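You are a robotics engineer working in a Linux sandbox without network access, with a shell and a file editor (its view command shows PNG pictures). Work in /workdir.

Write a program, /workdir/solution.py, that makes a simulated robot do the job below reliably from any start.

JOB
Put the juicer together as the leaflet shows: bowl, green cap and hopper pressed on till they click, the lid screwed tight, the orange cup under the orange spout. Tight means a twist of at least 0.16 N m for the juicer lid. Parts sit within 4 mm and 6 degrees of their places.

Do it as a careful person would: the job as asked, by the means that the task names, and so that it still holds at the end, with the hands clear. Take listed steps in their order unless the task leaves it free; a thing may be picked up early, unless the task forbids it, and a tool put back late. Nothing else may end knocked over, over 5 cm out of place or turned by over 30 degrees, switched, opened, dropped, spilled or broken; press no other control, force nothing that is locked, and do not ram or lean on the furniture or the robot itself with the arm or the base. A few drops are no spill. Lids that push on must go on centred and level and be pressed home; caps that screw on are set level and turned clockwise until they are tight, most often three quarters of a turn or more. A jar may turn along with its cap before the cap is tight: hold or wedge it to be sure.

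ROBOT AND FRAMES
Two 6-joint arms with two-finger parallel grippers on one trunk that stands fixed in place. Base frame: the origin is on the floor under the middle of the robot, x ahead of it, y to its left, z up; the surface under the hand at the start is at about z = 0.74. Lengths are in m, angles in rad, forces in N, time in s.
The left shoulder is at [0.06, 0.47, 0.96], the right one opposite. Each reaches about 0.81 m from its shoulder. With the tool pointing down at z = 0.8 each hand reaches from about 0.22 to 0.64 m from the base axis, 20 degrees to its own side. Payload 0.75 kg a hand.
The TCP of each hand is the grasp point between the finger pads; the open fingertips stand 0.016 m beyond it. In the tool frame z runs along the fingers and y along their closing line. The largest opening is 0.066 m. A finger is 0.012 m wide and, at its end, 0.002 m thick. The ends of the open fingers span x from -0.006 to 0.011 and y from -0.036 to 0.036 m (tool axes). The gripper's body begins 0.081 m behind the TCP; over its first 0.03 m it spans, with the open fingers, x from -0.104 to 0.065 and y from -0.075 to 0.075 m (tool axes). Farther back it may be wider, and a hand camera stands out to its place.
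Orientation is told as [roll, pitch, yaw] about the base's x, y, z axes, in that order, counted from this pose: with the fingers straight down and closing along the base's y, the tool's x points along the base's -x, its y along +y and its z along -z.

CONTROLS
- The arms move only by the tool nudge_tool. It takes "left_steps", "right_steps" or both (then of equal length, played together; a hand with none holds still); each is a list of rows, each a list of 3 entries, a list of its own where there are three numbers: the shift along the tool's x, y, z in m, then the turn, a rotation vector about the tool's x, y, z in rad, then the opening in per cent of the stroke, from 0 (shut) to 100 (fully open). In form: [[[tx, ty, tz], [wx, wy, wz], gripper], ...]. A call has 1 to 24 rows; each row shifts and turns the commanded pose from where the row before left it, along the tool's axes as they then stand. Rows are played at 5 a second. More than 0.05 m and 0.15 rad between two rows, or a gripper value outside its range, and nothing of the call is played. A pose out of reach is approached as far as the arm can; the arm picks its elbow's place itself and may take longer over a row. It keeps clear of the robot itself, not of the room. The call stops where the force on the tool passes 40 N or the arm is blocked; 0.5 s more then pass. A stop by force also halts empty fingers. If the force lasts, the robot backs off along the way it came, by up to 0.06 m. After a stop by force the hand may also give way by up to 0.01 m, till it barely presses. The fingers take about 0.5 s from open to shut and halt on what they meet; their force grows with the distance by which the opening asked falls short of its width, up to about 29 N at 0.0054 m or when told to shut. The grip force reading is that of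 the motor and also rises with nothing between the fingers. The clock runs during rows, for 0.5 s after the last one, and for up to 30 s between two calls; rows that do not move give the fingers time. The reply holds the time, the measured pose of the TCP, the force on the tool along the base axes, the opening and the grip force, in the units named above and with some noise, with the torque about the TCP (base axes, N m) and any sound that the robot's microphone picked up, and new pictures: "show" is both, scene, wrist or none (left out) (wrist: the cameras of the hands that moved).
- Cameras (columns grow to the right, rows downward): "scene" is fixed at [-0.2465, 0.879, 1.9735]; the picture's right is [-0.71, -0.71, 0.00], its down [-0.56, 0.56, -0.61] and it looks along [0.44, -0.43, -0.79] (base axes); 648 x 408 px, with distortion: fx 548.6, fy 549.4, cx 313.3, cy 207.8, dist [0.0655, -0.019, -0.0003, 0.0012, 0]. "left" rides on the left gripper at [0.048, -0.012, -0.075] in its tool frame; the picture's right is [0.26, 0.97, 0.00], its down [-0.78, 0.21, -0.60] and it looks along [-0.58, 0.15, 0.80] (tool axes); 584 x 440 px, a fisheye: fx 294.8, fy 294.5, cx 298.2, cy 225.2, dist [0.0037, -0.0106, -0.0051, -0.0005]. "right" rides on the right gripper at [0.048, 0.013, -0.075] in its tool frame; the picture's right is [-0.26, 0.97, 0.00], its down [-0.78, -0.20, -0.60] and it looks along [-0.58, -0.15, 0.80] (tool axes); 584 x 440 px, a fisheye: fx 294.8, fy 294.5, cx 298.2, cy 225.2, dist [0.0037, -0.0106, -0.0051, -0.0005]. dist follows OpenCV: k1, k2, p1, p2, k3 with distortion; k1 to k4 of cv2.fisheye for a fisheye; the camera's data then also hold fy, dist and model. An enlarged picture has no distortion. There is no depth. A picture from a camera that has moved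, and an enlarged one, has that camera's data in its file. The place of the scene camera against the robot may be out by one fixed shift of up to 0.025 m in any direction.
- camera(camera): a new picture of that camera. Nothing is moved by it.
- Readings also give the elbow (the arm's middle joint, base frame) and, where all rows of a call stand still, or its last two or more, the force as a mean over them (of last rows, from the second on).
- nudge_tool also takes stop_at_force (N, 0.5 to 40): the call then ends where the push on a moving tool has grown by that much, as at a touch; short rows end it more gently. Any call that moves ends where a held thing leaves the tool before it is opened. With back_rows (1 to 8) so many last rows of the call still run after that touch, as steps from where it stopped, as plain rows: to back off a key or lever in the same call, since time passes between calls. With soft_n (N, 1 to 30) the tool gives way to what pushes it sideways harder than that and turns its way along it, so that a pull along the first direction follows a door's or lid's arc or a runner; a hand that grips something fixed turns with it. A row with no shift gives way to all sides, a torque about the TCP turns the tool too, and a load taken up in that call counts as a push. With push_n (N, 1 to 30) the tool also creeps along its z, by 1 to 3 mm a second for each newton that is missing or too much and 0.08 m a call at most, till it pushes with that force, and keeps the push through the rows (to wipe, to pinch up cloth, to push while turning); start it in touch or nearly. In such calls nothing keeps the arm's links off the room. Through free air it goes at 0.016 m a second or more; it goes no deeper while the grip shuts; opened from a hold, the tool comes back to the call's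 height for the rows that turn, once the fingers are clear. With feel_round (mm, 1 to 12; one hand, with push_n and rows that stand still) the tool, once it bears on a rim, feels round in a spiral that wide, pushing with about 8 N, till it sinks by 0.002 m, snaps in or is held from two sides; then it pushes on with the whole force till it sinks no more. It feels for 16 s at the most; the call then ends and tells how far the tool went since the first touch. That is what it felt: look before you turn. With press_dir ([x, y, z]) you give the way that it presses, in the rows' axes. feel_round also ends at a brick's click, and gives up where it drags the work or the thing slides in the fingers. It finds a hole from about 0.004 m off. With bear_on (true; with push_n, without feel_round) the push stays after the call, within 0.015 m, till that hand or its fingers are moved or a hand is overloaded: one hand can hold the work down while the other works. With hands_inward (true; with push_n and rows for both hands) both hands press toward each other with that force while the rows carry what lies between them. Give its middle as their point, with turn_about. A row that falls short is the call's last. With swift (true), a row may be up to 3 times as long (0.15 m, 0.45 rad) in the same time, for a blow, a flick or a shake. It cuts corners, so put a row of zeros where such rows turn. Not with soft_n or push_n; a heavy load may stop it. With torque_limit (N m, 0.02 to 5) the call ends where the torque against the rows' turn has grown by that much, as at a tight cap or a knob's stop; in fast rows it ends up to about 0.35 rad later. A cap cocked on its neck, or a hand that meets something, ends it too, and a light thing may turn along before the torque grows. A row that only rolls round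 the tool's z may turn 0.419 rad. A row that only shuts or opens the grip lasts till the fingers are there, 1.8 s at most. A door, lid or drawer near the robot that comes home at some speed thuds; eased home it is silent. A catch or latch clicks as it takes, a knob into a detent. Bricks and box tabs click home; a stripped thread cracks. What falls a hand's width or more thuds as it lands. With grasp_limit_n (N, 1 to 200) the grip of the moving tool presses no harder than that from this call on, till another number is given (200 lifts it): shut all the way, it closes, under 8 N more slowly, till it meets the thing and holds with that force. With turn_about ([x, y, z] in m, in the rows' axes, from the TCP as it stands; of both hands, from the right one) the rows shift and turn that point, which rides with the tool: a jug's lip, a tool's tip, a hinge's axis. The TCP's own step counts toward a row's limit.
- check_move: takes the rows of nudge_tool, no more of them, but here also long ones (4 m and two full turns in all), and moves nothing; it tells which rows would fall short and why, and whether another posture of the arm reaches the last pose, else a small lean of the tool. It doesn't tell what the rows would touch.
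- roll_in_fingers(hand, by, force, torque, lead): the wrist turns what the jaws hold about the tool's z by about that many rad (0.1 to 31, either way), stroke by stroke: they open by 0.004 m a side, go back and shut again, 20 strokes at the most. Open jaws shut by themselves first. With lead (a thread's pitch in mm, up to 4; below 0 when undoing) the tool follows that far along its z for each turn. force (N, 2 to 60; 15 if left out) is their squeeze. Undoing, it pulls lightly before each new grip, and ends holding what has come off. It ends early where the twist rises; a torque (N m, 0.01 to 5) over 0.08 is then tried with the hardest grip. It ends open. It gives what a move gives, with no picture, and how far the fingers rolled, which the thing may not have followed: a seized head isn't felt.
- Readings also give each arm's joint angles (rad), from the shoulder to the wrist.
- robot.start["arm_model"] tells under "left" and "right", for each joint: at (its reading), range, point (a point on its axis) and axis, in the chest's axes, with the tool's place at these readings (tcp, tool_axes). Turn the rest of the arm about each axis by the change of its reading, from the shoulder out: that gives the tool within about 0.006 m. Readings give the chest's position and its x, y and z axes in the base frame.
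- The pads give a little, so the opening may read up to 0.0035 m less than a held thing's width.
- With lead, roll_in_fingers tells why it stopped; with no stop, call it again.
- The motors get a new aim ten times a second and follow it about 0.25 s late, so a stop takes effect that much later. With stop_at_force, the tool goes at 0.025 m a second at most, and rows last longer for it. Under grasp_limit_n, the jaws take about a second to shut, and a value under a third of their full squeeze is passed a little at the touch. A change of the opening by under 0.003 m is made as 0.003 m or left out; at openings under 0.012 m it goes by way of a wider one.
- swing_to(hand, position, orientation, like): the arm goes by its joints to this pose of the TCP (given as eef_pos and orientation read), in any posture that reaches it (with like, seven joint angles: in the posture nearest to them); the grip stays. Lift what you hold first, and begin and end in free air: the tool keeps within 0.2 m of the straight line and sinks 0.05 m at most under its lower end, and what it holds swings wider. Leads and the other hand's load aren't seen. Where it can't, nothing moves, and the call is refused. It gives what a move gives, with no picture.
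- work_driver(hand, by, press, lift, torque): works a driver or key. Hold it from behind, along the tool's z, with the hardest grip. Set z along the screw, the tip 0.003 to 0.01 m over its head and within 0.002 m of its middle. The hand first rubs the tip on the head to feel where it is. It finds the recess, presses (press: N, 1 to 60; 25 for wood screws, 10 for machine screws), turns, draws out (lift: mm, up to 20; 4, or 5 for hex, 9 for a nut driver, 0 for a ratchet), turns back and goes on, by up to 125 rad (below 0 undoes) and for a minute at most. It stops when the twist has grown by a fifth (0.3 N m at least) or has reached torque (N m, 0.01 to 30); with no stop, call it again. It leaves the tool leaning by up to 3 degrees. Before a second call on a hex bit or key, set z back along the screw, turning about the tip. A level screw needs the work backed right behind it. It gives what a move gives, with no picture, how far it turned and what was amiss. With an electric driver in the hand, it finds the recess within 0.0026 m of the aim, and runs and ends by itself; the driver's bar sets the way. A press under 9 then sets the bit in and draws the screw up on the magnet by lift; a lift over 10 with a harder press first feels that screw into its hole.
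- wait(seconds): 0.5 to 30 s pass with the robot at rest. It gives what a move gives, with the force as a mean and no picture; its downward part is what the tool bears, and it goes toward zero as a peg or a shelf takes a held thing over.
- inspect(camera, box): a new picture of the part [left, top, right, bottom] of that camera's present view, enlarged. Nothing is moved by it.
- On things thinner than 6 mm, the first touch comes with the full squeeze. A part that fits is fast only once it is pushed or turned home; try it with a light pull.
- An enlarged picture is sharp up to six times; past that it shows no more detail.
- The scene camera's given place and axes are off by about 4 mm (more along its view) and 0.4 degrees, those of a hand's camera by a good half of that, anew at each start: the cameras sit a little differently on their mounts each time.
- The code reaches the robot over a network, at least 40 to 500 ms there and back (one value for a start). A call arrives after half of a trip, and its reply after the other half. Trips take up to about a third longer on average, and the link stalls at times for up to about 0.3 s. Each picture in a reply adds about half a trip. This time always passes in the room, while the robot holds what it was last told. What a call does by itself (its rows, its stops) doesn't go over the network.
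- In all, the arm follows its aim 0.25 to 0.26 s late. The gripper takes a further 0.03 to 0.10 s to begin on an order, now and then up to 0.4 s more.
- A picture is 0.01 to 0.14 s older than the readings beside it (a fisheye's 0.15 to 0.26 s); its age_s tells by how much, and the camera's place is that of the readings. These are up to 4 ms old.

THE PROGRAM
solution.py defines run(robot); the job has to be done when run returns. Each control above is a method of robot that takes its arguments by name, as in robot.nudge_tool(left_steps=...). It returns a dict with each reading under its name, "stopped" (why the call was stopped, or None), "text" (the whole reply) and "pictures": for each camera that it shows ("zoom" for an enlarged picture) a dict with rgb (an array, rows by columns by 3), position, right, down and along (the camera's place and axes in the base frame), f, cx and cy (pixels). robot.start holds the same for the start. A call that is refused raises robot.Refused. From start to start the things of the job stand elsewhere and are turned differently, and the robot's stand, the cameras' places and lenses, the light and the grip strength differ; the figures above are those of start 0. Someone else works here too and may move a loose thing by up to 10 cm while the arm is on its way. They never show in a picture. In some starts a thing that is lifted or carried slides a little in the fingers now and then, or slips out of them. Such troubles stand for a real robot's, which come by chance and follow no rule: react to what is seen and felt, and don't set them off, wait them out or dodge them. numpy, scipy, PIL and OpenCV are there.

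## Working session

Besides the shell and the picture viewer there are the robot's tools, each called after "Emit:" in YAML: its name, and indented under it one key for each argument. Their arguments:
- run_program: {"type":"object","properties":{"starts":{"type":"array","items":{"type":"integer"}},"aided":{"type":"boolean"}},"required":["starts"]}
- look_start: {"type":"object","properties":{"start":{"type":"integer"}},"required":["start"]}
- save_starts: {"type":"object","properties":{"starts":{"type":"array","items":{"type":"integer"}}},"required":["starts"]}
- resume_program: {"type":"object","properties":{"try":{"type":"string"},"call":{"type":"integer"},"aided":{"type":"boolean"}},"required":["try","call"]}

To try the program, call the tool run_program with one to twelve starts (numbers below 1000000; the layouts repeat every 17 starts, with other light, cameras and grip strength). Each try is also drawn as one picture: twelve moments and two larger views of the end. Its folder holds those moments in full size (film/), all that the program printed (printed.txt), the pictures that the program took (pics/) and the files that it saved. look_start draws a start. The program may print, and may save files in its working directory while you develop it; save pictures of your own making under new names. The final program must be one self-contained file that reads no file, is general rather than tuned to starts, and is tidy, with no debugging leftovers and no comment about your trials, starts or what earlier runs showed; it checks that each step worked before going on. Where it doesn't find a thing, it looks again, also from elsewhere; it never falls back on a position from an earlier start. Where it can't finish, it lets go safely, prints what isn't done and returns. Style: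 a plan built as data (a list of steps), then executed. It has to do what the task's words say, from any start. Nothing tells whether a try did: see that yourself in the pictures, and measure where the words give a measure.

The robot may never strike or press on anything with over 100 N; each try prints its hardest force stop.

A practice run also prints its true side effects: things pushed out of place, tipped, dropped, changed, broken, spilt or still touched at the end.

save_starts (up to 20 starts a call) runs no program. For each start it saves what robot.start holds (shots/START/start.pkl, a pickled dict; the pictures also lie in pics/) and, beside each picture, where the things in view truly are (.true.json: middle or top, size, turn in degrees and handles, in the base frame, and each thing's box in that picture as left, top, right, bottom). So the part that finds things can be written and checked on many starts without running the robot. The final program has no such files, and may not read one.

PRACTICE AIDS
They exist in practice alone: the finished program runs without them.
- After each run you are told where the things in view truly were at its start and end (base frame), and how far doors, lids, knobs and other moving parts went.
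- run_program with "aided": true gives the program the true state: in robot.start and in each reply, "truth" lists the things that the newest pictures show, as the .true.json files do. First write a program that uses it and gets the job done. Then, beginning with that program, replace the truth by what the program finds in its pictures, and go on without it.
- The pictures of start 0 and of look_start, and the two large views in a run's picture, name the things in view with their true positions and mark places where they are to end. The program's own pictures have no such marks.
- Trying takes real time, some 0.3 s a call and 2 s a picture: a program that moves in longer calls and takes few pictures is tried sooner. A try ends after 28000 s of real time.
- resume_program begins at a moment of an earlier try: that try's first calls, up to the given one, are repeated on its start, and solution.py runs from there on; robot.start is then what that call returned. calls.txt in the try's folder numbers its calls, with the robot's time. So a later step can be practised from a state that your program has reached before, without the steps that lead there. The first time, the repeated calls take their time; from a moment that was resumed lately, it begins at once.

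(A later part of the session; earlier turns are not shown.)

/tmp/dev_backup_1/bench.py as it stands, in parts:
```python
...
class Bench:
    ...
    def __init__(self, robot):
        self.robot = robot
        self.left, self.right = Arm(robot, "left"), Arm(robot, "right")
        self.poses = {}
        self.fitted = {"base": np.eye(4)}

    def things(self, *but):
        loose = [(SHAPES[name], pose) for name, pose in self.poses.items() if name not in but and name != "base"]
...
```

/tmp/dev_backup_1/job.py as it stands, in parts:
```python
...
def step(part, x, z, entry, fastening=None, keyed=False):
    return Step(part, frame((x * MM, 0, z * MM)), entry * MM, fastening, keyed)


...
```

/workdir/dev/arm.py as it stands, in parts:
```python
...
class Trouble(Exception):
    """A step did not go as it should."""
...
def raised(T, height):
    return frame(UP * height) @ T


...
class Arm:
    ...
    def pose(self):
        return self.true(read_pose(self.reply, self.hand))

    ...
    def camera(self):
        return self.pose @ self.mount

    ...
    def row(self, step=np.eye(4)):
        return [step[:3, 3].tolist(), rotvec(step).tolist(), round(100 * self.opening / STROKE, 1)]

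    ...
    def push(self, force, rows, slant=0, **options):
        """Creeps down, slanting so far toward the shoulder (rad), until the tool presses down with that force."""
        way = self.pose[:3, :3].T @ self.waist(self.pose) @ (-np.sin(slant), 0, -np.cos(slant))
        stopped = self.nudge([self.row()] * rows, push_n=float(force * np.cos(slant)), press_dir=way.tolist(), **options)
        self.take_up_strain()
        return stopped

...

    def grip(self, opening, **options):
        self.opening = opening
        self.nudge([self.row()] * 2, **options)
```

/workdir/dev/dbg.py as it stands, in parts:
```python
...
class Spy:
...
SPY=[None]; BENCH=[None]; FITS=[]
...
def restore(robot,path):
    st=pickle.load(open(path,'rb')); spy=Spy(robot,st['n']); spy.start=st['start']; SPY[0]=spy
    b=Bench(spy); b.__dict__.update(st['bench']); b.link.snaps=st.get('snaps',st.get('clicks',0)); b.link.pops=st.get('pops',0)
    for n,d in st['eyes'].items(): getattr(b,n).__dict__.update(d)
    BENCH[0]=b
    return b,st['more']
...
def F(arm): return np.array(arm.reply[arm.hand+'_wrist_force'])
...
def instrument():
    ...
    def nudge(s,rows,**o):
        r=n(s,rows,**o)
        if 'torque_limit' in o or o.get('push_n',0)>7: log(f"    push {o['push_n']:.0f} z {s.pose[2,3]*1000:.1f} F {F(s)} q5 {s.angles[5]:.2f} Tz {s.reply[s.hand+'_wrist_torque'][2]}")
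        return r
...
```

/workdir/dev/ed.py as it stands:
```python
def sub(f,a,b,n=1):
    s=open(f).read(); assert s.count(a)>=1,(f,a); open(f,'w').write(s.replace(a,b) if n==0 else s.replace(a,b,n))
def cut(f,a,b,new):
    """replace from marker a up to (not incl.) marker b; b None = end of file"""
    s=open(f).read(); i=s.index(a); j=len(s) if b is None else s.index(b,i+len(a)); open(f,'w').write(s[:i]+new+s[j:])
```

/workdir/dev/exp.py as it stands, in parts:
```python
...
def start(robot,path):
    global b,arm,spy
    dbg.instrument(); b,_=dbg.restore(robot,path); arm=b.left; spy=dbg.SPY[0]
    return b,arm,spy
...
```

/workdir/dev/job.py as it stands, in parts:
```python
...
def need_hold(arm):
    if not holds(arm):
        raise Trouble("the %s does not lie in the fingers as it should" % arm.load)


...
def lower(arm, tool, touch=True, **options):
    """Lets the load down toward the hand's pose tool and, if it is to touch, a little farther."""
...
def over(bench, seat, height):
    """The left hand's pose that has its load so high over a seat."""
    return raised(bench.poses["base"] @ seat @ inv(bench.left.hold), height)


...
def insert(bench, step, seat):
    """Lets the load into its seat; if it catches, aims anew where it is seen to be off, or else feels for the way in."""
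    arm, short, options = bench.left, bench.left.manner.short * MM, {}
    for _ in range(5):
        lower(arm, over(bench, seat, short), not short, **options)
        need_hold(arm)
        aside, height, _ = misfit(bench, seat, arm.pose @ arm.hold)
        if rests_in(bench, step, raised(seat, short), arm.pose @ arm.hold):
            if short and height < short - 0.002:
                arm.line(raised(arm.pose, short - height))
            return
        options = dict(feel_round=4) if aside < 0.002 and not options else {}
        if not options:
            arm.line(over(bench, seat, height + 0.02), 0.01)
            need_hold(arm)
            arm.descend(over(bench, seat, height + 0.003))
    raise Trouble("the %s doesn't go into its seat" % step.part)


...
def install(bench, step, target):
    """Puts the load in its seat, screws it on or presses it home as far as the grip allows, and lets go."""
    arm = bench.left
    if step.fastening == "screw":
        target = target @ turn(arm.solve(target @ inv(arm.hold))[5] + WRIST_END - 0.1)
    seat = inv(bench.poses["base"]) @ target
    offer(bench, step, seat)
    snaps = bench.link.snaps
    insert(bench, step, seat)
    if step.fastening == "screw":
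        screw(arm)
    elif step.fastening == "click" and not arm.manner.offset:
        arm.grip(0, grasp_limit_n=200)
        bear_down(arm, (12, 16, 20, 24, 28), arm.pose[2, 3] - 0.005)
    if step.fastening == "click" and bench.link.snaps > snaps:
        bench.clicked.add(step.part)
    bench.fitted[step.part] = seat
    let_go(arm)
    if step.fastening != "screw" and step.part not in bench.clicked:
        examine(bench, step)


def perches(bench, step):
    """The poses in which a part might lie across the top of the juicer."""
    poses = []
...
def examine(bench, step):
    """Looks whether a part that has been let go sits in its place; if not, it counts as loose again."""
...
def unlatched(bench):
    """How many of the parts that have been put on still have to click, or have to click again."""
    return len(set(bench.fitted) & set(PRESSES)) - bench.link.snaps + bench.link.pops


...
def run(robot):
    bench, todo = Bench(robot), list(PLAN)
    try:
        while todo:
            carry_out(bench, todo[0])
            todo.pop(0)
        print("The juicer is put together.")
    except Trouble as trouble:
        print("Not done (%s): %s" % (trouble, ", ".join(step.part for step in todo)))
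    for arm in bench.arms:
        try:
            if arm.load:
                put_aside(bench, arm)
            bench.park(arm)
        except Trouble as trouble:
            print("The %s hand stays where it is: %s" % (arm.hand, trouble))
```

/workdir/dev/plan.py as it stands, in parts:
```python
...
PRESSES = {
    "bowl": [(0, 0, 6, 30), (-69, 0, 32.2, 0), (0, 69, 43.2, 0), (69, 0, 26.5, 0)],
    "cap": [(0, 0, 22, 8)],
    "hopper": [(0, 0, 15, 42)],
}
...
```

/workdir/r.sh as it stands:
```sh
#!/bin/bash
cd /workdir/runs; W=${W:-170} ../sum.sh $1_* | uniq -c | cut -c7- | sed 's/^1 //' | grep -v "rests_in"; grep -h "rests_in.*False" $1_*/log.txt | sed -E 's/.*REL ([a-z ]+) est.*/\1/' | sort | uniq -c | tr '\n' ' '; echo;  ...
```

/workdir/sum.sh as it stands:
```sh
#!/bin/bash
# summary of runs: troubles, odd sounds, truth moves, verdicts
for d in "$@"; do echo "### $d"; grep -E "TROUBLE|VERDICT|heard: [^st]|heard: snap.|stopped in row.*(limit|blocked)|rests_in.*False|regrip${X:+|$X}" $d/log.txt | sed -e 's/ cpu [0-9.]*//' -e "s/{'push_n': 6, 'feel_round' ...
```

```bash
cd /workdir/runs; ../r.sh 067 | cut -c1-170; for d in 067_*; do echo $d $(awk '/^== /{p=$2} /^    push/&&p!="lid"{s=s" "substr(p,1,1)$2} /heard/{s=s" "$NF"!"} END{print s}' $d/log.txt); done
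```

```text
### 067_start119
     10 !! cap the cap did not click
VERDICT FAIL ['wiper [ 199.   498.  -100.3] tilt 0', 'strainer [ 100.  -221.  -100.3] tilt 0', 'auger [ -10. -191. -104.] tilt 0', 'lid [ 139.   276.  -145.2] tilt 0', 'h
### 067_start136
VERDICT OK [] snaps 3 t 730.7 
### 067_start86
VERDICT OK [] snaps 3 t 677.5 
### 067_start87
VERDICT OK [] snaps 3 t 786.3 
### 067_start88
!! wiper the wiper does not lie in the fingers as it should
VERDICT OK [] snaps 3 t 673.1 
### 067_start89
VERDICT OK [] snaps 3 t 719.7 
### 067_start90
   [151 t=232.4] {'push_n': 13.882680472346454} heard: snap | stopped in row 4 (left hand): the force on the tool passed its limit at 40 N (the readings are from after th
   [182 t=276.5] {'push_n': 6.0, 'feel_round': 4} the left tool went since the first touch: [-0.0004, 0.0008, -0.0012] | heard: snap | stopped in row 5 (left hand): it sa
VERDICT OK [] snaps 3 t 818.9 
### 067_start91
!! pulp cup the pulp cup is not where it was
VERDICT OK [] snaps 3 t 652.1 
      1 cap       2 hopper 
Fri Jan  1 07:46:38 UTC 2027
067_start119 b8 b14 snap! b20 c8 c11 c15 c19 c23 c27 c8 c15 c20 c25 c29 c29 c8 c15 c20 c25 c29 c29 c8 c15 c20 c25 c29 c29 c8 c15 c20 c25 c29 c29 c8 c15 c20 c25 c29 c29 c8 c15 c20 c25 c29 c29 c8 c15 c20 c25 c29 c29 c8 c15 c20 c25 c29 c29 c8 c15 c20 c25 c29 c29 c8 c15 c20 c25 c29 c29
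067_start136 b8 b14 snap! b20 c8 c11 c15 snap! c19 h8 h15 h21 snap! h26
067_start86 b8 b14 b19 snap! b24 c8 c11 c15 snap! c18 h8 h15 snap! h21
067_start87 b8 b14 b20 snap! b24 c8 c12 snap! c15 h8 h15 h21 snap! h26
067_start88 b8 b13 snap! b18 c8 c11 c15 snap! c18 h8 snap! h15
067_start89 b8 b14 snap! b19 c8 c11 c15 snap! c19 h8 h15 h21 snap! h26
067_start90 b8 7.0]! b14 -0.9]! c8 c11 c15 c19 c23 c27 h8 h15 snap! h21
067_start91 b8 b14 snap! b19 c8 c11 c14 c18 snap! c22 h8 h15 snap! h21
```

```bash
cd /workdir/runs; awk '/== cap call/{n++} n>=4&&n<=5' 067_start119/log.txt | grep -v "check_hold\|vantage" | cut -c1-200 | head -44; echo; grep -n "heard" 067_start119/log.txt | cut -c1-200; echo; grep -B9 -A6 "t=232.4\] {" 067_start90/log.txt | cut -c1-520;  grep -B4 -A14 "t=276.5\] {" 067_start90/log.txt | cut -c1-220
```

```text
== cap call 186 t=309.3
  plan_route [186 t=309.3] cpu 0.1 left cost 1.27 direct True tilt 1 target [549.5 201.2 863. ] 0
   [189] sight base 0.72 n=1648 d=[ 1.   1.7 -0.2] [0.1 0.5 0.1]
   [193] sight base 0.72 n=1597 d=[ 0.4  0.1 -0.4] [ 0. -0. -0.]
  offer [204 t=331.1] cpu 1.3 REL cap est [-1.3  1.2  9.2] true [-1.9  0.7  9. ] tilt 1
  lower [205 t=333.6] cpu 0.0 {} F [ 6.1 -3.6 11.8] w 0.021
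  rests_in [206 t=333.6] cpu 0.0 True 4.0 REL cap est [-0.3  0.3  2. ] true [ 0.1 -0.3 -0. ] tilt 2
    push 8 z 883.0 F [-5.5  2.9  7.4] q5 -0.47 Tz 0.02
    push 11 z 882.9 F [ 1.8 -1.8 15.6] q5 -0.47 Tz 0.06
    push 15 z 882.9 F [ 3.4 -2.5 18.3] q5 -0.47 Tz 0.01
    push 19 z 882.8 F [ 4.  -2.8 20.2] q5 -0.47 Tz 0.01
    push 23 z 882.6 F [ 3.2 -1.8 24.6] q5 -0.47 Tz 0.04
    push 27 z 882.5 F [ 2.5 -1.7 29.4] q5 -0.47 Tz 0.04
   [214 t=348.3] {} left hand out of reach, approached as far as the arm can: row 1 (row 1: the arm can't take that pose from this posture; short by 0.0 m and 0.07 rad)
   [216] sight base 0.72 n=1495 d=[-1.   0.6  0.6] [-0.   0.2 -0.1]
   [216] look_on_juicer cap 0.70 n=95 d=[-0.2  0.4  1.5] [-0.3  0.3  0. ]
  look_on_juicer [216 t=350.6] cpu 0.5 {} [-1. -1.  2.] tilt 0/0
  rests_in [216 t=350.6] cpu 0.0 True 0.4 REL cap est [-0.4 -0.2  1.5] true [-0.9 -0.3 -0. ] tilt 0
== cap call 216 t=350.6
   [218] sight base 0.71 n=1533 d=[ 0.2 -0.4  0.3] [-0.1 -0.1 -0. ]
    push 8 z 902.3 F [-4.9  2.8 12.4] q5 0.07 Tz -0.01
    push 15 z 902.3 F [-0.6  0.1 16. ] q5 0.07 Tz -0.01
    push 20 z 902.3 F [-1.7 -0.1 20.3] q5 0.07 Tz -0.01
    push 25 z 902.3 F [-2.   1.6 26.1] q5 0.07 Tz -0.01
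    push 29 z 902.3 F [-4.   3.  31.5] q5 0.07 Tz 0.0
    push 29 z 902.3 F [-5.4  2.5 32.9] q5 0.07 Tz -0.04
  press [231 t=374.0] cpu 0.6 cap snaps 1
   [232] sight base 0.73 n=1545 d=[0.1 0.2 0. ] [ 0. -0.  0.]
   [232] look_on_juicer cap 0.81 n=84 d=[-0.2  0.2  1.3] [-0.5  0.9  0. ]
  look_on_juicer [232 t=374.0] cpu 0.6 {} [-2. -1.  1.] tilt 1/0
  rests_in [232 t=374.0] cpu 0.0 True 1.0 REL cap est [-0.2 -0.2  1.3] true [ 0.1 -0.3 -0. ] tilt 0
!! TROUBLE cap the cap did not click
  recover [232 t=374.0] cpu 0.0 

131:   [148 t=227.9] {'push_n': 19.59621863365008} heard: snap

   [140] check_hold bowl 0.62 n=651 d=[13.2  2.9  1.1] [  4.2 -19.5   0.5]
  rests_in [140 t=213.8] cpu 0.0 True 0.6 REL bowl est [-0.7  1.5  0.7] true [-0.4 -0.6  0.8] tilt 0
   [143] sight base 0.68 n=2059 d=[-0.5 -0.6  0.1] [ 0.1 -0.1  0.4]
   [143] look_on_juicer bowl 0.67 n=1092 d=[ 0.1 -0.   0.3] [0.1 0.  0.1]
  look_on_juicer [143 t=218.9] cpu 0.7 {} [-13.   5.  -1.] tilt 0/0
  rests_in [143 t=218.9] cpu 0.0 True 0.1 REL bowl est [-0.  -0.1  0.3] true [-0.4 -0.6  0.8] tilt 0
== bowl call 143 t=218.9
   [145] sight base 0.69 n=1428 d=[0.6 0.6 0. ] [ 0.  -0.2 -0.2]
    push 8 z 856.0 F [-4.5  2.2  9.6] q5 -0.04 Tz 0.01
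   [151 t=232.4] {'push_n': 13.882680472346454} heard: snap | stopped in row 4 (left hand): the force on the tool passed its limit at 40 N (the readings are from after the stop); the commanded pose is now the measured one [-1.6, 0.0, 7.0]
    push 14 z 854.8 F [-1.6  0.   7. ] q5 -0.05 Tz 0.07
  press [153 t=235.1] cpu 0.7 bowl snaps 1
== bowl call 153 t=235.1
== cap call 153 t=235.1
  plan_route [153 t=235.1] cpu 1.2 left cost 2.16 direct True tilt 0 target [473.2 205.7 863. ] 0
   [155] sight cap 0.87 n=203 d=[ 0.2 -1.5  0.8] [ 0.6 -0.3  0. ]
  offer [178 t=268.6] cpu 1.2 REL cap est [-0.9 -0.3 11.8] true [-0.2 -0.1 12. ] tilt 0
  lower [180 t=273.3] cpu 0.0 {} F [ 0.3  1.3 12. ] w 0.0209
   [181] check_hold cap 0.82 n=173 d=[-2.1  0.2  1.8] [0.2 5.8 0. ]
  rests_in [181 t=273.3] cpu 0.0 False 5.4 REL cap est [0.4 0.7 2.3] true [ 0.8 -1.1  0. ] tilt 6
   [182 t=276.5] {'push_n': 6.0, 'feel_round': 4} the left tool went since the first touch: [-0.0004, 0.0008, -0.0012] | heard: snap | stopped in row 5 (left hand): it sank and bears again, or is held from two sides; the
  lower [182 t=276.5] cpu 0.0 {'feel_round': 4} F [-4.2  2.4 -0.9] w 0.0209
   [183] check_hold cap 0.82 n=172 d=[ 0.9 -0.1  0.9] [-0.2 -5.7 -0. ]
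  rests_in [183 t=276.5] cpu 0.0 True 0.1 REL cap est [-0.2  0.8  1.5] true [-0.2 -0.1  0. ] tilt 0
    push 8 z 882.7 F [-6.7  5.   5. ] q5 1.08 Tz -0.03
    push 11 z 882.5 F [-0.6  0.5 16.4] q5 1.08 Tz 0.02
    push 15 z 882.5 F [-1.   0.5 17.4] q5 1.08 Tz -0.02
    push 19 z 882.3 F [-1.5  1.9 21.1] q5 1.08 Tz -0.03
    push 23 z 882.2 F [-0.5  1.5 23.9] q5 1.08 Tz -0.02
    push 27 z 879.4 F [ 2.2  1.2 28. ] q5 1.08 Tz 0.0
== cap call 192 t=291.8
== wiper call 192 t=291.8
  plan_route [192 t=291.8] cpu 4.1 left cost 3.00 direct True tilt 12 target [477.1 297.7 840.3] 0
   [195] sight wiper 0.85 n=479 d=[1.1 0.5 1.2] [ 0.1 -0.4  0. ]
   [198] sight wiper 0.85 n=625 d=[-0.5  0.2 -0.3] [-0.   0.1 -0. ]
```

```bash
cd /workdir/dev; sed -n 203,215p ../runs/067_start119/calls.txt | tr '\n' ';'; cat > x_pull.py <<'E'
import dbg, job as J, cv2
from dbg import *
def go(robot,path):
    print(robot.start['text']); print({k:v for k,v in robot.start.items() if k not in('text','pictures','truth','arm_model')})
    instrument(); bench,more=restore(robot,path); arm=bench.left; arm.reply=robot.start; arm.opening=0; s=bench.link.snaps
    def state(tag):
        SPY[0].camera(camera='left'); t=SPY[0].truth
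        print(tag,'z',round(arm.pose[2,3]*1000,1),'F',F(arm),'w',arm.width,[(n,t[n]['centre'],t[n]['foot_top_z'],t[n]['tilt']) for n in('bowl','cap') if n in t],arm.reply.get('heard'))
    state('a'); arm.grip(0,grasp_limit_n=200)
    for k in range(12):
        arm.nudge([arm.row(inv(arm.pose)@raised(arm.pose,.004)),arm.row(),arm.row()]); state(k)
E
cat > ../solution.py <<'E'
import sys; sys.path.insert(0,'/workdir/dev')
import x_pull
def run(robot): x_pull.go(robot,'/workdir/runs/067_start119/s/186.pkl')
E
```

```text
203 330.1 s nudge_tool;204 331.1 s nudge_tool;205 333.6 s nudge_tool;206 333.9 s inspect;207 335.5 s nudge_tool;208 337.9 s nudge_tool;209 339.6 s nudge_tool;210 341.3 s nudge_tool;211 342.9 s nudge_tool;212 344.5 s nudge_tool;213 346.1 s nudge_tool;214 348.3 s nudge_tool;215 350.6 s nudge_tool;
```

Emit:
resume_program:
  try: "067_start119"
  call: 205
  aided: true

```text
start 119: the program ran to its end; ended at 359 s after 26 calls; force stops 0; side effects: jc valve is still touched; picture: runs/068_start119/film.png
truly, at the start (base frame, m): juicer base middle [0.459, 0.206, 0.802], turned -2.0 degrees; juice cup middle [0.324, 0.031, 0.779], turned 159.0 degrees; pulp cup middle [0.317, -0.076, 0.779], turned -30.0 degrees; wiper frame middle [0.658, 0.704, 0.775], turned -154.0 degrees; juicer strainer middle [0.559, -0.015, 0.782], turned -88.0 degrees; juicer auger middle [0.449, 0.015, 0.787], turned -95.0 degrees; food pusher middle [0.343, -0.195, 0.786], turned -55.0 degrees; juicer bowl middle [0.375, 0.602, 0.77], turned -76.0 degrees; drip stop cap middle [0.458, -0.198, 0.751], turned -151.0 degrees; juicer lid middle [0.598, 0.482, 0.792], turned 166.0 degrees; juicer hopper middle [0.58, -0.209, 0.758], turned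 -85.0 degrees
truly, at the end (base frame, m): juicer base middle [0.458, 0.208, 0.802], turned -1.0 degrees; juice cup middle [0.577, 0.203, 0.791], turned -156.0 degrees; pulp cup middle [0.342, 0.21, 0.791], turned 29.0 degrees; wiper frame middle [0.658, 0.704, 0.775], turned -154.0 degrees; juicer strainer middle [0.559, -0.015, 0.782], turned -88.0 degrees; juicer auger middle [0.449, 0.015, 0.787], turned -95.0 degrees; food pusher middle [0.343, -0.195, 0.786], turned -55.0 degrees; juicer bowl middle [0.458, 0.219, 0.874], turned -2.0 degrees; drip stop cap middle [0.545, 0.204, 0.896], turned -66.0 degrees; juicer lid middle [0.598, 0.482, 0.792], turned 166.0 degrees; juicer hopper middle [0.58, -0.209, 0.758], turned -85.0 degrees; juicer leaflet middle [0.77, 0.172, 0.873], turned -85.0 degrees
_elbow': [0.288, 0.342, 1.119], 'right_eef_pos': [-0.1177, -0.1959, 0.9691], 'right_orientation': [-0.028, -0.007, 2.145], 'right_wrist_force': [-0.7, 0.7, -0.7], 'right_mean force': [-0.35, 1.05, -0.64], 'right_wrist_torque': [0.01, 0.02, 0.01], 'right_gripper_width': 0.0399, 'right_finger_force': 0.1, 'right_joint angles': [2.164, -0.063, 0.0, 1.953, -0.03, 1.246, 0.026], 'right_elbow': [0.037, -0.436, 1.2631], "left joints allow a turn about the tool's z of": [3.491, -2.443], 'chest position': [-0.0004, 0.0, 0.9601], 'chest axes': [[1.0, 0.0, 0.0003], [0.0, 1.0, 0.0], [-0.0003, 0.0, 1.0]]}
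a z 882.7 F [ 5.7 -3.5 12.7] w 0.021 [('bowl', [0.462, 0.218, 0.865], [0.835, 0.895], 0), ('cap', [0.551, 0.202, 0.875], [0.863, 0.886], 2)] None
0 z 882.2 F [-7.8  2.9  1. ] w 0.0207 [('bowl', [0.462, 0.218, 0.865], [0.835, 0.895], 0), ('cap', [0.551, 0.202, 0.874], [0.863, 0.885], 0)] None
1 z 882.3 F [-8.5  3.2 -4.6] w 0.0207 [('bowl', [0.462, 0.218, 0.865], [0.835, 0.895], 0), ('cap', [0.551, 0.202, 0.874], [0.863, 0.885], 0)] None
2 z 882.4 F [-6.9  2.7 -8.2] w 0.0207 [('bowl', [0.462, 0.218, 0.865], [0.835, 0.895], 0), ('cap', [0.55, 0.202, 0.874], [0.863, 0.886], 0)] None
3 z 882.3 F [-4.7  3.9 -9.7] w 0.0207 [('bowl', [0.462, 0.219, 0.865], [0.835, 0.895], 0), ('cap', [0.55, 0.204, 0.874], [0.863, 0.886], 0)] None
4 z 884.6 F [-5.   3.7 -3.3] w 0.0207 [('bowl', [0.461, 0.219, 0.867], [0.836, 0.898], 1), ('cap', [0.549, 0.205, 0.877], [0.866, 0.888], 1)] pop
5 z 885.3 F [ 0.5  1.4 -3.2] w 0.0207 [('bowl', [0.461, 0.219, 0.867], [0.836, 0.899], 1), ('cap', [0.549, 0.205, 0.878], [0.866, 0.889], 1)] None
6 z 888.9 F [-3.1  3.4 -3.9] w 0.0207 [('bowl', [0.46, 0.22, 0.869], [0.835, 0.904], 2), ('cap', [0.548, 0.205, 0.881], [0.87, 0.892], 2)] None
7 z 891.9 F [-2.9  2.4 -4.3] w 0.0207 [('bowl', [0.46, 0.22, 0.871], [0.834, 0.908], 3), ('cap', [0.548, 0.206, 0.884], [0.873, 0.896], 3)] None
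8 z 895.6 F [-6.3  2.9 -5. ] w 0.0207 [('bowl', [0.46, 0.22, 0.871], [0.829, 0.913], 6), ('cap', [0.547, 0.205, 0.888], [0.876, 0.901], 5)] None
9 z 897.1 F [-3.3  1.7 -5. ] w 0.0207 [('bowl', [0.459, 0.22, 0.871], [0.828, 0.914], 6), ('cap', [0.546, 0.205, 0.89], [0.877, 0.902], 6)] None
10 z 901.3 F [-6.   3.  -5.3] w 0.0207 [('bowl', [0.459, 0.219, 0.873], [0.827, 0.919], 8), ('cap', [0.545, 0.205, 0.894], [0.881, 0.907], 8)] None
11 z 903.7 F [-4.7  2.5 -5.7] w 0.0207 [('bowl', [0.458, 0.219, 0.874], [0.826, 0.922], 9), ('cap', [0.545, 0.204, 0.896], [0.883, 0.909], 9)] None
```

```bash
cd /workdir/runs; head -c 1900 068_start119/printed.txt; echo; echo; echo "sounds in all logs:"; grep -ho "heard: [a-z ,]*" */log.txt | sort | uniq -c; echo; grep -h "heard: snap" */log.txt | sed -E "s/.*\] (\{[^}]*\}).*/\1/; s/[0-9]+\.[0-9]+/X/; s/np.float64//" | sort | uniq -c | sort -rn | head -20; grep -l "did not click" */log.txt
```

```text
t: 333.6
left_eef_pos: [0.5502, 0.1993, 0.8845]
left_orientation: [0.023, -0.014, -0.049]
left_wrist_force: [5.7, -3.5, 12.7]
left_mean force: [1.48, -1.13, 6.64]
left_wrist_torque: [0.06, 0.16, 0.05]
left_gripper_width: 0.021
left_finger_force: 11.1
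left_joint angles: [0.513, 0.829, 0.0, 0.857, -0.026, 1.454, 0.468]
left_elbow: [0.288, 0.342, 1.119]
right_eef_pos: [-0.1177, -0.1959, 0.9691]
right_orientation: [-0.028, -0.007, 2.145]
right_wrist_force: [-0.7, 0.7, -0.7]
right_mean force: [-0.35, 1.05, -0.64]
right_wrist_torque: [0.01, 0.02, 0.01]
right_gripper_width: 0.0399
right_finger_force: 0.1
right_joint angles: [2.164, -0.063, 0.0, 1.953, -0.03, 1.246, 0.026]
right_elbow: [0.037, -0.436, 1.2631]
left joints allow a turn about the tool's z of: [3.491, -2.443]
chest position: [-0.0004, 0.0, 0.9601]
chest axes: [[1.0, 0.0, 0.0003], [0.0, 1.0, 0.0], [-0.0003, 0.0, 1.0]]
{'stopped': None, 't': 333.6, 'left_eef_pos': [0.5502, 0.1993, 0.8845], 'left_orientation': [0.023, -0.014, -0.049], 'left_wrist_force': [5.7, -3.5, 12.7], 'left_mean force': [1.48, -1.13, 6.64], 'left_wrist_torque': [0.06, 0.16, 0.05], 'left_gripper_width': 0.021, 'left_finger_force': 11.1, 'left_joint angles': [0.513, 0.829, 0.0, 0.857, -0.026, 1.454, 0.468], 'left_elbow': [0.288, 0.342, 1.119], 'right_eef_pos': [-0.1177, -0.1959, 0.9691], 'right_orientation': [-0.028, -0.007, 2.145], 'right_wrist_force': [-0.7, 0.7, -0.7], 'right_mean force': [-0.35, 1.05, -0.64], 'right_wrist_torque': [0.01, 0.02, 0.01], 'right_gripper_width': 0.0399, 'right_finger_force': 0.1, 'right_joint angles': [2.164, -0.063, 0.0, 1.953, -0.03, 1.246, 0.026], 'right_elbow': [0.037, -0.436, 1.2631], "left joints allow a turn about the tool's z of": [3.491, -2.443], 'chest position': [-0.0004, 0.0, 0.9601], 'chest axes': [[1.0, 0.0, 0.0003], [0.0, 1.0, 0.0], [-0.0003, 0.0, 1.0]]}
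a z 882.7 F [ 5.7 -3.5 12.7] w 0.021 [('bowl',

sounds in all logs:
     11 heard: pop
    202 heard: snap
      4 heard: snap 
     25 heard: thud
      5 heard: thud 

     96 {'push_n': 21}
     21 {'push_n': X}
     21 {'push_n': 20}
     15 {'push_n': 26}
     12 {'push_n': 16}
     11 {'push_n': 15}
      7 {'push_n': 22}
      6 {'push_n': 8}
      5 {'push_n': 24}
      5 {'push_n': 12}
      4 {'push_n': (X)}
      1 {'push_n': X, 'feel_round': 4}
      1 {'push_n': 6, 'feel_round': 4}
      1 {'push_n': 30}
028_start4/log.txt
031_start5/log.txt
034_start5/log.txt
041_start31/log.txt
059_start85/log.txt
067_start119/log.txt
```

```bash
cd /workdir/dev; cat > ../solution.py <<'E'
def run(robot):
    r=robot.inspect(camera='left',box=[200,130,420,350]); print(list(r), r['text'][:400])
    r=robot.wait(seconds=0.5); print(r.get('heard'), r['t'])
    r=robot.wait(seconds=2); print(r.get('heard'), r['t'])
E
```

```text
(no output)
```

Emit:
resume_program:
  try: "067_start119"
  call: 205

```text
start 119: the program ran to its end; ended at 338 s after 3 calls; force stops 0; side effects: jc valve is still touched; picture: runs/069_start119/film.png
truly, at the start (base frame, m): juicer base middle [0.459, 0.206, 0.802], turned -2.0 degrees; juice cup middle [0.324, 0.031, 0.779], turned 159.0 degrees; pulp cup middle [0.317, -0.076, 0.779], turned -30.0 degrees; wiper frame middle [0.658, 0.704, 0.775], turned -154.0 degrees; juicer strainer middle [0.559, -0.015, 0.782], turned -88.0 degrees; juicer auger middle [0.449, 0.015, 0.787], turned -95.0 degrees; food pusher middle [0.343, -0.195, 0.786], turned -55.0 degrees; juicer bowl middle [0.375, 0.602, 0.77], turned -76.0 degrees; drip stop cap middle [0.458, -0.198, 0.751], turned -151.0 degrees;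 juicer lid middle [0.598, 0.482, 0.792], turned 166.0 degrees; juicer hopper middle [0.58, -0.209, 0.758], turned -85.0 degrees
truly, at the end (base frame, m): juicer base middle [0.459, 0.206, 0.802], turned -2.0 degrees; juice cup middle [0.577, 0.2, 0.791], turned -156.0 degrees; pulp cup middle [0.342, 0.21, 0.791], turned 28.0 degrees; wiper frame middle [0.658, 0.704, 0.775], turned -154.0 degrees; juicer strainer middle [0.559, -0.015, 0.782], turned -88.0 degrees; juicer auger middle [0.449, 0.015, 0.787], turned -95.0 degrees; food pusher middle [0.343, -0.195, 0.786], turned -55.0 degrees; juicer bowl middle [0.462, 0.218, 0.865], turned -2.0 degrees; drip stop cap middle [0.551, 0.202, 0.874], turned -64.0 degrees; juicer lid middle [0.598, 0.482, 0.792], turned 166.0 degrees; juicer hopper middle [0.58, -0.209, 0.758], turned -85.0 degrees; juicer leaflet middle [0.77, 0.172, 0.873], turned -85.0 degrees
['stopped', 'text', '2.36 times; it has an f, cx and cy of its own', 'pictures'] 2.36 times; it has an f, cx and cy of its own
None 335.5
None 338.3
```

```bash
cd /workdir/dev; cat > ../solution.py <<'E'
def run(robot):
    print('start',robot.start.get('heard'))
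    r=robot.wait(seconds=0.5); print(r.get('heard'), r['t'])
    r=robot.wait(seconds=2); print(r.get('heard'), r['t'])
E
```

```text
(no output)
```

Emit:
resume_program:
  try: "067_start119"
  call: 205

```text
start 119: the program ran to its end; ended at 338 s after 2 calls; force stops 0; side effects: jc valve is still touched; picture: runs/070_start119/film.png
truly, at the start (base frame, m): juicer base middle [0.459, 0.206, 0.802], turned -2.0 degrees; juice cup middle [0.324, 0.031, 0.779], turned 159.0 degrees; pulp cup middle [0.317, -0.076, 0.779], turned -30.0 degrees; wiper frame middle [0.658, 0.704, 0.775], turned -154.0 degrees; juicer strainer middle [0.559, -0.015, 0.782], turned -88.0 degrees; juicer auger middle [0.449, 0.015, 0.787], turned -95.0 degrees; food pusher middle [0.343, -0.195, 0.786], turned -55.0 degrees; juicer bowl middle [0.375, 0.602, 0.77], turned -76.0 degrees; drip stop cap middle [0.458, -0.198, 0.751], turned -151.0 degrees; juicer lid middle [0.598, 0.482, 0.792], turned 166.0 degrees; juicer hopper middle [0.58, -0.209, 0.758], turned -85.0 degrees
truly, at the end (base frame, m): juicer base middle [0.459, 0.206, 0.802], turned -2.0 degrees; juice cup middle [0.577, 0.2, 0.791], turned -156.0 degrees; pulp cup middle [0.342, 0.21, 0.791], turned 28.0 degrees; wiper frame middle [0.658, 0.704, 0.775], turned -154.0 degrees; juicer strainer middle [0.559, -0.015, 0.782], turned -88.0 degrees; juicer auger middle [0.449, 0.015, 0.787], turned -95.0 degrees; food pusher middle [0.343, -0.195, 0.786], turned -55.0 degrees; juicer bowl middle [0.462, 0.218, 0.865], turned -2.0 degrees; drip stop cap middle [0.551, 0.202, 0.874], turned -64.0 degrees; juicer lid middle [0.598, 0.482, 0.792], turned 166.0 degrees; juicer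 hopper middle [0.58, -0.209, 0.758], turned -85.0 degrees; juicer leaflet middle [0.77, 0.172, 0.873], turned -85.0 degrees
start None
snap 334.9
None 337.8
```

```bash
cd /workdir/dev; sed -n 146,153p ../runs/067_start90/calls.txt | tr '\n' ';'; cat > x_b.py <<'E'
import dbg, job as J, cv2
from dbg import *
def go(robot,path,slant,rows=4):
    instrument(); bench,more=restore(robot,path); arm=bench.left; arm.reply=robot.start; arm.opening=0.03
    for f in (15,21):
        st=arm.push(f,rows,slant); r=arm.reply
        print(f,st,r.get('heard'),F(arm),r['left_mean force'],arm.pose[:3,3]*1000,np.degrees(arm.angles))
        if r.get('heard'): break
E
cat > ../solution.py <<'E'
import sys; sys.path.insert(0,'/workdir/dev')
import x_b
def run(robot): x_b.go(robot,'/workdir/runs/067_start90/s/143.pkl',0.388)
E
grep -h -A1 "heard: snap" ../runs/067*/log.txt | grep "  push" | cut -c1-60
```

```text
146 225.5 s nudge_tool;147 226.5 s nudge_tool;148 227.4 s nudge_tool;149 228.4 s nudge_tool;150 230.8 s nudge_tool;151 232.4 s nudge_tool;152 233.6 s nudge_tool;153 235.1 s nudge_tool;    push 20 z 854.9 F [-0.7  0.8 21.4] q5 -0.02 Tz 0.01
    push 20 z 855.0 F [ 0.   0.1 21.4] q5 -0.02 Tz 0.01
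    push 19 z 882.5 F [ 1.6 -1.1 20.1] q5 -0.55 Tz 0.06
    push 26 z 1007.8 F [ 2.6 -2.  29.7] q5 -0.03 Tz 0.02
    push 24 z 855.0 F [ 0.8 -0.8 28.3] q5 -0.11 Tz 0.05
    push 18 z 881.7 F [ 0.1 -0.3 19.2] q5 -0.48 Tz 0.04
    push 21 z 1007.6 F [ 3.1 -1.9 22.4] q5 -0.11 Tz 0.04
    push 24 z 855.5 F [ 0.2 -1.4 27.5] q5 -0.00 Tz 0.11
    push 15 z 883.0 F [ 4.7 -5.9 16.5] q5 0.66 Tz -0.03
    push 26 z 1010.6 F [ 4.6 -4.4 29.3] q5 -1.03 Tz -0.02
    push 18 z 854.8 F [ 1.8  1.2 25.4] q5 -0.08 Tz 0.04
    push 18 z 882.5 F [ 3.   2.6 20.3] q5 -0.28 Tz 0.0
    push 15 z 1007.4 F [ 0.8  0.9 20.2] q5 -0.10 Tz -0.02
    push 19 z 855.1 F [ 2.6  0.6 19.8] q5 -0.10 Tz 0.01
    push 19 z 883.1 F [ 4.1 -1.  19.5] q5 1.02 Tz 0.04
    push 26 z 1007.8 F [ 1.9  0.4 30.7] q5 -0.10 Tz 0.06
    push 14 z 854.8 F [-1.6  0.   7. ] q5 -0.05 Tz 0.07
    push 21 z 1007.7 F [ 3.3 -0.9 23. ] q5 -0.05 Tz 0.03
    push 19 z 855.4 F [ 0.3  1.1 23. ] q5 -0.03 Tz 0.04
    push 22 z 881.0 F [ 0.8  0.3 25.2] q5 -0.70 Tz -0.03
    push 21 z 1008.4 F [ 2.9 -3.3 21.7] q5 -0.03 Tz 0.06
```

Emit:
resume_program:
  try: "067_start90"
  call: 150

```text
start 90: the program ran to its end; ended at 233 s after 1 calls; force stops 1, the hardest at 40 N; side effects: jc bowl is still touched; picture: runs/071_start90/film.png
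truly, at the start (base frame, m): juicer base middle [0.478, 0.297, 0.802], turned -92.0 degrees; juice cup middle [0.327, 0.181, 0.779], turned 43.0 degrees; pulp cup middle [0.464, -0.247, 0.779], turned 115.0 degrees; wiper frame middle [0.63, 0.726, 0.775], turned -92.0 degrees; juicer strainer middle [0.574, 0.053, 0.782], turned 15.0 degrees; juicer auger middle [0.463, 0.032, 0.787], turned -167.0 degrees; food pusher middle [0.41, -0.117, 0.786], turned 107.0 degrees; juicer bowl middle [0.432, 0.707, 0.77], turned 89.0 degrees; drip stop cap middle [0.343, 0.431, 0.751], turned 91.0 degrees; juicer lid middle [0.63, 0.561, 0.792], turned 99.0 degrees; juicer hopper middle [0.663, -0.136, 0.758], turned 137.0 degrees
truly, at the end (base frame, m): juicer base middle [0.478, 0.297, 0.802], turned -92.0 degrees; juice cup middle [0.473, 0.177, 0.791], turned 12.0 degrees; pulp cup middle [0.484, 0.415, 0.791], turned 130.0 degrees; wiper frame middle [0.63, 0.726, 0.775], turned -92.0 degrees; juicer strainer middle [0.574, 0.053, 0.782], turned 15.0 degrees; juicer auger middle [0.463, 0.032, 0.787], turned -167.0 degrees; food pusher middle [0.41, -0.117, 0.786], turned 107.0 degrees; juicer bowl middle [0.49, 0.293, 0.865], turned -93.0 degrees; drip stop cap middle [0.343, 0.431, 0.751], turned 91.0 degrees; juicer lid middle [0.63, 0.561, 0.792], turned 99.0 degrees; juicer leaflet middle [0.8, 0.252, 0.873], turned -86.0 degrees
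15 stopped in row 4 (left hand): the force on the tool passed its limit at 40 N (the readings are from after the stop); the commanded pose is now the measured one snap [-2.5  0.7  6.6] [-0.1, 0.53, 14.37] [481.3 296.6 854.8] [-21.   27.6  90.7  -3.7  61.9  -2.9]
```

```bash
cd /workdir/dev; sed -i 's/,0.388)/,0.0)/' ../solution.py; python - <<'E'
from ed import *
sub('job.py','''        lower(arm, over(bench, seat, short), not short, **options)
        need_hold(arm)''','''        lower(arm, over(bench, seat, short), not short, **options)
        arm.listen()
        need_hold(arm)''')
sub('arm.py','''    def grip(self, opening, **options):''','''    def listen(self):
        """Stands still for a late click; the reply to a picture would not tell of it."""
        self.nudge([self.row()] * 2)

    def grip(self, opening, **options):''')
sub('job.py','''    elif step.fastening == "click" and not arm.manner.offset:''','''    elif step.fastening == "click" and not arm.manner.offset and bench.link.snaps == snaps:''')
E
sed -n 1,70p bench.py
```

```text
from arm import *


# ---------------------------------------------------------------------- bench

PLATFORM_X = 0.2
TABLE = [([box("wood", (0, 1200), (-1200, 1500), (700, 740))], np.eye(4))]
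ROOM = [([box("black", (-300, PLATFORM_X / MM), (-620, 620), (740, 835)),
          Lathe("black", [(0, 835), (65, 835), (65, 2000), (0, 2000)], (-255, 0))]
         + [Lathe("black", [(0, 835), (95, 835), (95, 900), (55, 900), (55, 1000), (0, 1000)], (60, y))
            for y in (-470, 470)], np.eye(4))]
TURNS = np.radians(np.arange(0, 360, 15))
Find = namedtuple("Find", "merit score share pose fit")

# Ways to fold an arm away: its swing toward the other arm (rad), and the TCP's reach and height.
PARKS = [(2.15, 0.33, 0.97), (1.55, 0.24, 1.1), (-1.55, 0.24, 1.1), (-1.0, 0.5, 1.08)]

# Places at which a hand looks for what the scene camera doesn't show.
LOOKOUTS = [(0.42, 0.25), (0.42, -0.1), (0.42, 0.65), (0.42, -0.35), (0.3, 0.02)]


def stands(pose):
    """Whether a thing stands upright on the table itself."""
    return abs(pose[2, 3] - TABLE_Z) < 0.0003 and pose[2, 2] > 0.99999


def table_doubt(name, pose, shift, yaw):
    """The doubt about a thing that has slid and turned; one that doesn't stand on the table may also lean or be propped up."""
    if stands(pose):
        return doubt(frame(pose[:3, 3]), (shift, shift, 0), (0, 0, 0 if name in ROUND else yaw))
    return doubt(frame(apply(pose, middle_of(name))), (shift, shift, 0.7 * shift), (yaw, yaw, 1.5 * yaw))


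def explain(eye, pose, found, *doubts):
    """Where a fit puts a thing, its share of the surprise told from the eye's under the first doubt that allows for it."""
    surprise = difference(eye.camera @ found.pose, pose)
    for own in doubts:
        pull = np.linalg.solve(own + eye.unsure, surprise)
        if pull @ surprise < 25:
            break
    return moved(pose, own @ pull)


class Bench:
    """Where everything is, as far as the cameras have told."""

    def __init__(self, robot):
        self.link = Link(robot)
        self.left, self.right = self.arms = Arm(self.link, "left"), Arm(self.link, "right")
        self.scene = Scene(self.link, self.arms)
        self.poses = {}
        self.fitted, self.clicked, self.pressed_in_vain = {"base": np.eye(4)}, set(), []
        self.missing, self.fallen, self.glimpsed = list(SHAPES), set(), []
        self.last_seen, self.best_glimpse, self.mistaken = {}, {}, []
        self.anchored, self.area = False, None

    # What stands where.

    def group(self, name):
        """A part, or the base with all that is fitted to it, in its own frame."""
        return [(SHAPES[part], seat) for part, seat in (self.fitted if name == "base" else {name: np.eye(4)}).items()]

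    def points(self, name, pose):
        parts = self.fitted if name == "base" else {name: np.eye(4)}
        return np.vstack([apply(pose @ seat, SKINS[part]) for part, seat in parts.items()])

    def things(self, *but):
        return [thing for name, pose in self.poses.items() if name not in but for thing in placed(self.group(name), pose)]

    def obstacles(self, *but):
```

Emit:
resume_program:
  try: "067_start90"
  call: 150

```text
start 90: the program ran to its end; ended at 234 s after 2 calls; force stops 1, the hardest at 40 N; side effects: jc bowl is still touched; picture: runs/072_start90/film.png
truly, at the start (base frame, m): juicer base middle [0.478, 0.297, 0.802], turned -92.0 degrees; juice cup middle [0.327, 0.181, 0.779], turned 43.0 degrees; pulp cup middle [0.464, -0.247, 0.779], turned 115.0 degrees; wiper frame middle [0.63, 0.726, 0.775], turned -92.0 degrees; juicer strainer middle [0.574, 0.053, 0.782], turned 15.0 degrees; juicer auger middle [0.463, 0.032, 0.787], turned -167.0 degrees; food pusher middle [0.41, -0.117, 0.786], turned 107.0 degrees; juicer bowl middle [0.432, 0.707, 0.77], turned 89.0 degrees; drip stop cap middle [0.343, 0.431, 0.751], turned 91.0 degrees; juicer lid middle [0.63, 0.561, 0.792], turned 99.0 degrees; juicer hopper middle [0.663, -0.136, 0.758], turned 137.0 degrees
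truly, at the end (base frame, m): juicer base middle [0.478, 0.297, 0.802], turned -92.0 degrees; juice cup middle [0.473, 0.177, 0.791], turned 12.0 degrees; pulp cup middle [0.484, 0.415, 0.791], turned 130.0 degrees; wiper frame middle [0.63, 0.726, 0.775], turned -92.0 degrees; juicer strainer middle [0.574, 0.053, 0.782], turned 15.0 degrees; juicer auger middle [0.463, 0.032, 0.787], turned -167.0 degrees; food pusher middle [0.41, -0.117, 0.786], turned 107.0 degrees; juicer bowl middle [0.491, 0.293, 0.865], turned -93.0 degrees; drip stop cap middle [0.343, 0.431, 0.751], turned 91.0 degrees; juicer lid middle [0.63, 0.561, 0.792], turned 99.0 degrees; juicer hopper middle [0.663, -0.136, 0.758], turned 137.0 degrees; juicer leaflet middle [0.8, 0.252, 0.873], turned -86.0 degrees
15 None None [-3.6  2.5 19.1] [-3.41, 1.97, 14.73] [482.2 296.3 855.4] [-20.8  27.7  90.3  -4.   62.3  -2.5]
21 stopped in row 3 (left hand): the force on the tool passed its limit at 40 N (the readings are from after the stop); the commanded pose is now the measured one snap [-2.2  0.7  5.3] [-4.9, 2.55, 20.58] [481.8 296.2 854.5] [-21.   27.7  90.4  -3.7  62.1  -2.9]
```

```bash
cd /workdir/dev; python - <<'E'
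from ed import *
sub('bench.py','''        self.fitted, self.clicked, self.pressed_in_vain = {"base": np.eye(4)}, set(), []
''','''        self.fitted = {"base": np.eye(4)}
        self.clicked, self.unheard, self.pressed_in_vain = set(), set(), []
''')
sub('job.py','''    return len(set(bench.fitted) & set(PRESSES)) - bench.link.snaps + bench.link.pops''','''    return len(set(bench.fitted) & set(PRESSES) - bench.unheard) - bench.link.snaps + bench.link.pops''')
sub('job.py','''        examine(bench, step)
        raise Trouble("the %s did not click" % step.part)
''','''        examine(bench, step)
        if sum(spot in PRESSES[step.part] for spot in bench.pressed_in_vain) < 3:
            raise Trouble("the %s did not click" % step.part)
        bench.unheard.add(step.part)
''')
sub('job.py','''        print("The juicer is put together.")
''','''        print("The juicer is put together.")
        for name in bench.unheard:
            print("The %s is seen in its place and has borne the hardest press, but no click was heard." % name)
''')
E
cat > ../solution.py <<'E'
import sys; sys.path.insert(0,'/workdir/dev')
import dbg
def run(robot): dbg.run(robot,'/workdir/runs/067_start119/s/216.pkl')
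E
```

```text
(no output)
```

Emit:
resume_program:
  try: "067_start119"
  call: 216
  aided: true

```text
start 119: the program ran to its end; ended at 1489 s after 720 calls; force stops 0; side effects: none; picture: runs/073_start119/film.png
truly, at the start (base frame, m): juicer base middle [0.459, 0.206, 0.802], turned -2.0 degrees; juice cup middle [0.324, 0.031, 0.779], turned 159.0 degrees; pulp cup middle [0.317, -0.076, 0.779], turned -30.0 degrees; wiper frame middle [0.658, 0.704, 0.775], turned -154.0 degrees; juicer strainer middle [0.559, -0.015, 0.782], turned -88.0 degrees; juicer auger middle [0.449, 0.015, 0.787], turned -95.0 degrees; food pusher middle [0.343, -0.195, 0.786], turned -55.0 degrees; juicer bowl middle [0.375, 0.602, 0.77], turned -76.0 degrees; drip stop cap middle [0.458, -0.198, 0.751], turned -151.0 degrees; juicer lid middle [0.598, 0.482, 0.792], turned 166.0 degrees; juicer hopper middle [0.58, -0.209, 0.758], turned -85.0 degrees
truly, at the end (base frame, m): juicer base middle [0.459, 0.206, 0.802], turned -2.0 degrees; juice cup middle [0.577, 0.199, 0.791], turned -156.0 degrees; pulp cup middle [0.342, 0.21, 0.791], turned 28.0 degrees; wiper frame middle [0.458, 0.205, 0.875], turned -110.0 degrees; juicer strainer middle [0.459, 0.207, 0.883], turned 8.0 degrees; juicer auger middle [0.459, 0.206, 0.891], turned -142.0 degrees; food pusher middle [0.46, 0.205, 0.995], turned -55.0 degrees; juicer bowl middle [0.462, 0.218, 0.865], turned -3.0 degrees; drip stop cap middle [0.551, 0.202, 0.874], turned -64.0 degrees; juicer lid middle [0.459, 0.206, 0.938], turned 106.0 degrees; juicer hopper middle [0.459, 0.206, 0.997], turned -32.0 degrees
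cap: the cap did not click
cap: the cap did not click
auger: the auger does not lie in the fingers as it should
pusher: the right arm was stopped in row 21 (right hand): the held thing left the tool
The juicer is put together.
The cap is seen in its place and has borne the hardest press, but no click was heard.
```

```bash
cd /workdir/dev; cat > ../solution.py <<'E'
import sys; sys.path.insert(0,'/workdir/dev')
import dbg
def run(robot): dbg.run(robot,'/workdir/runs/064_start85/s/415.pkl')
E
```

```text
(no output)
```

Emit:
resume_program:
  try: "064_start85"
  call: 415
  aided: true

```text
start 85: the program ran to its end; ended at 1014 s after 140 calls; force stops 0; side effects: none; picture: runs/074_start85/film.png
truly, at the start (base frame, m): juicer base middle [0.459, 0.206, 0.802], turned -2.0 degrees; juice cup middle [0.324, 0.031, 0.779], turned 159.0 degrees; pulp cup middle [0.317, -0.076, 0.779], turned -30.0 degrees; wiper frame middle [0.658, 0.704, 0.775], turned -154.0 degrees; juicer strainer middle [0.559, -0.015, 0.782], turned -88.0 degrees; juicer auger middle [0.449, 0.015, 0.787], turned -95.0 degrees; food pusher middle [0.343, -0.195, 0.786], turned -55.0 degrees; juicer bowl middle [0.375, 0.602, 0.77], turned -76.0 degrees; drip stop cap middle [0.458, -0.198, 0.751], turned -151.0 degrees; juicer lid middle [0.598, 0.482, 0.792], turned 166.0 degrees; juicer hopper middle [0.58, -0.209, 0.758], turned -85.0 degrees
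truly, at the end (base frame, m): juicer base middle [0.459, 0.206, 0.802], turned -2.0 degrees; juice cup middle [0.578, 0.202, 0.791], turned -158.0 degrees; pulp cup middle [0.342, 0.211, 0.791], turned 27.0 degrees; wiper frame middle [0.461, 0.206, 0.875], turned 54.0 degrees; juicer strainer middle [0.46, 0.206, 0.883], turned 15.0 degrees; juicer auger middle [0.459, 0.208, 0.891], turned -81.0 degrees; food pusher middle [0.461, 0.204, 0.994], turned -11.0 degrees; juicer bowl middle [0.463, 0.218, 0.865], turned 0.0 degrees; drip stop cap middle [0.552, 0.206, 0.874], turned 174.0 degrees; juicer lid middle [0.46, 0.206, 0.938], turned 109.0 degrees; juicer hopper middle [0.46, 0.206, 0.996], turned -30.0 degrees
The juicer is put together.
```

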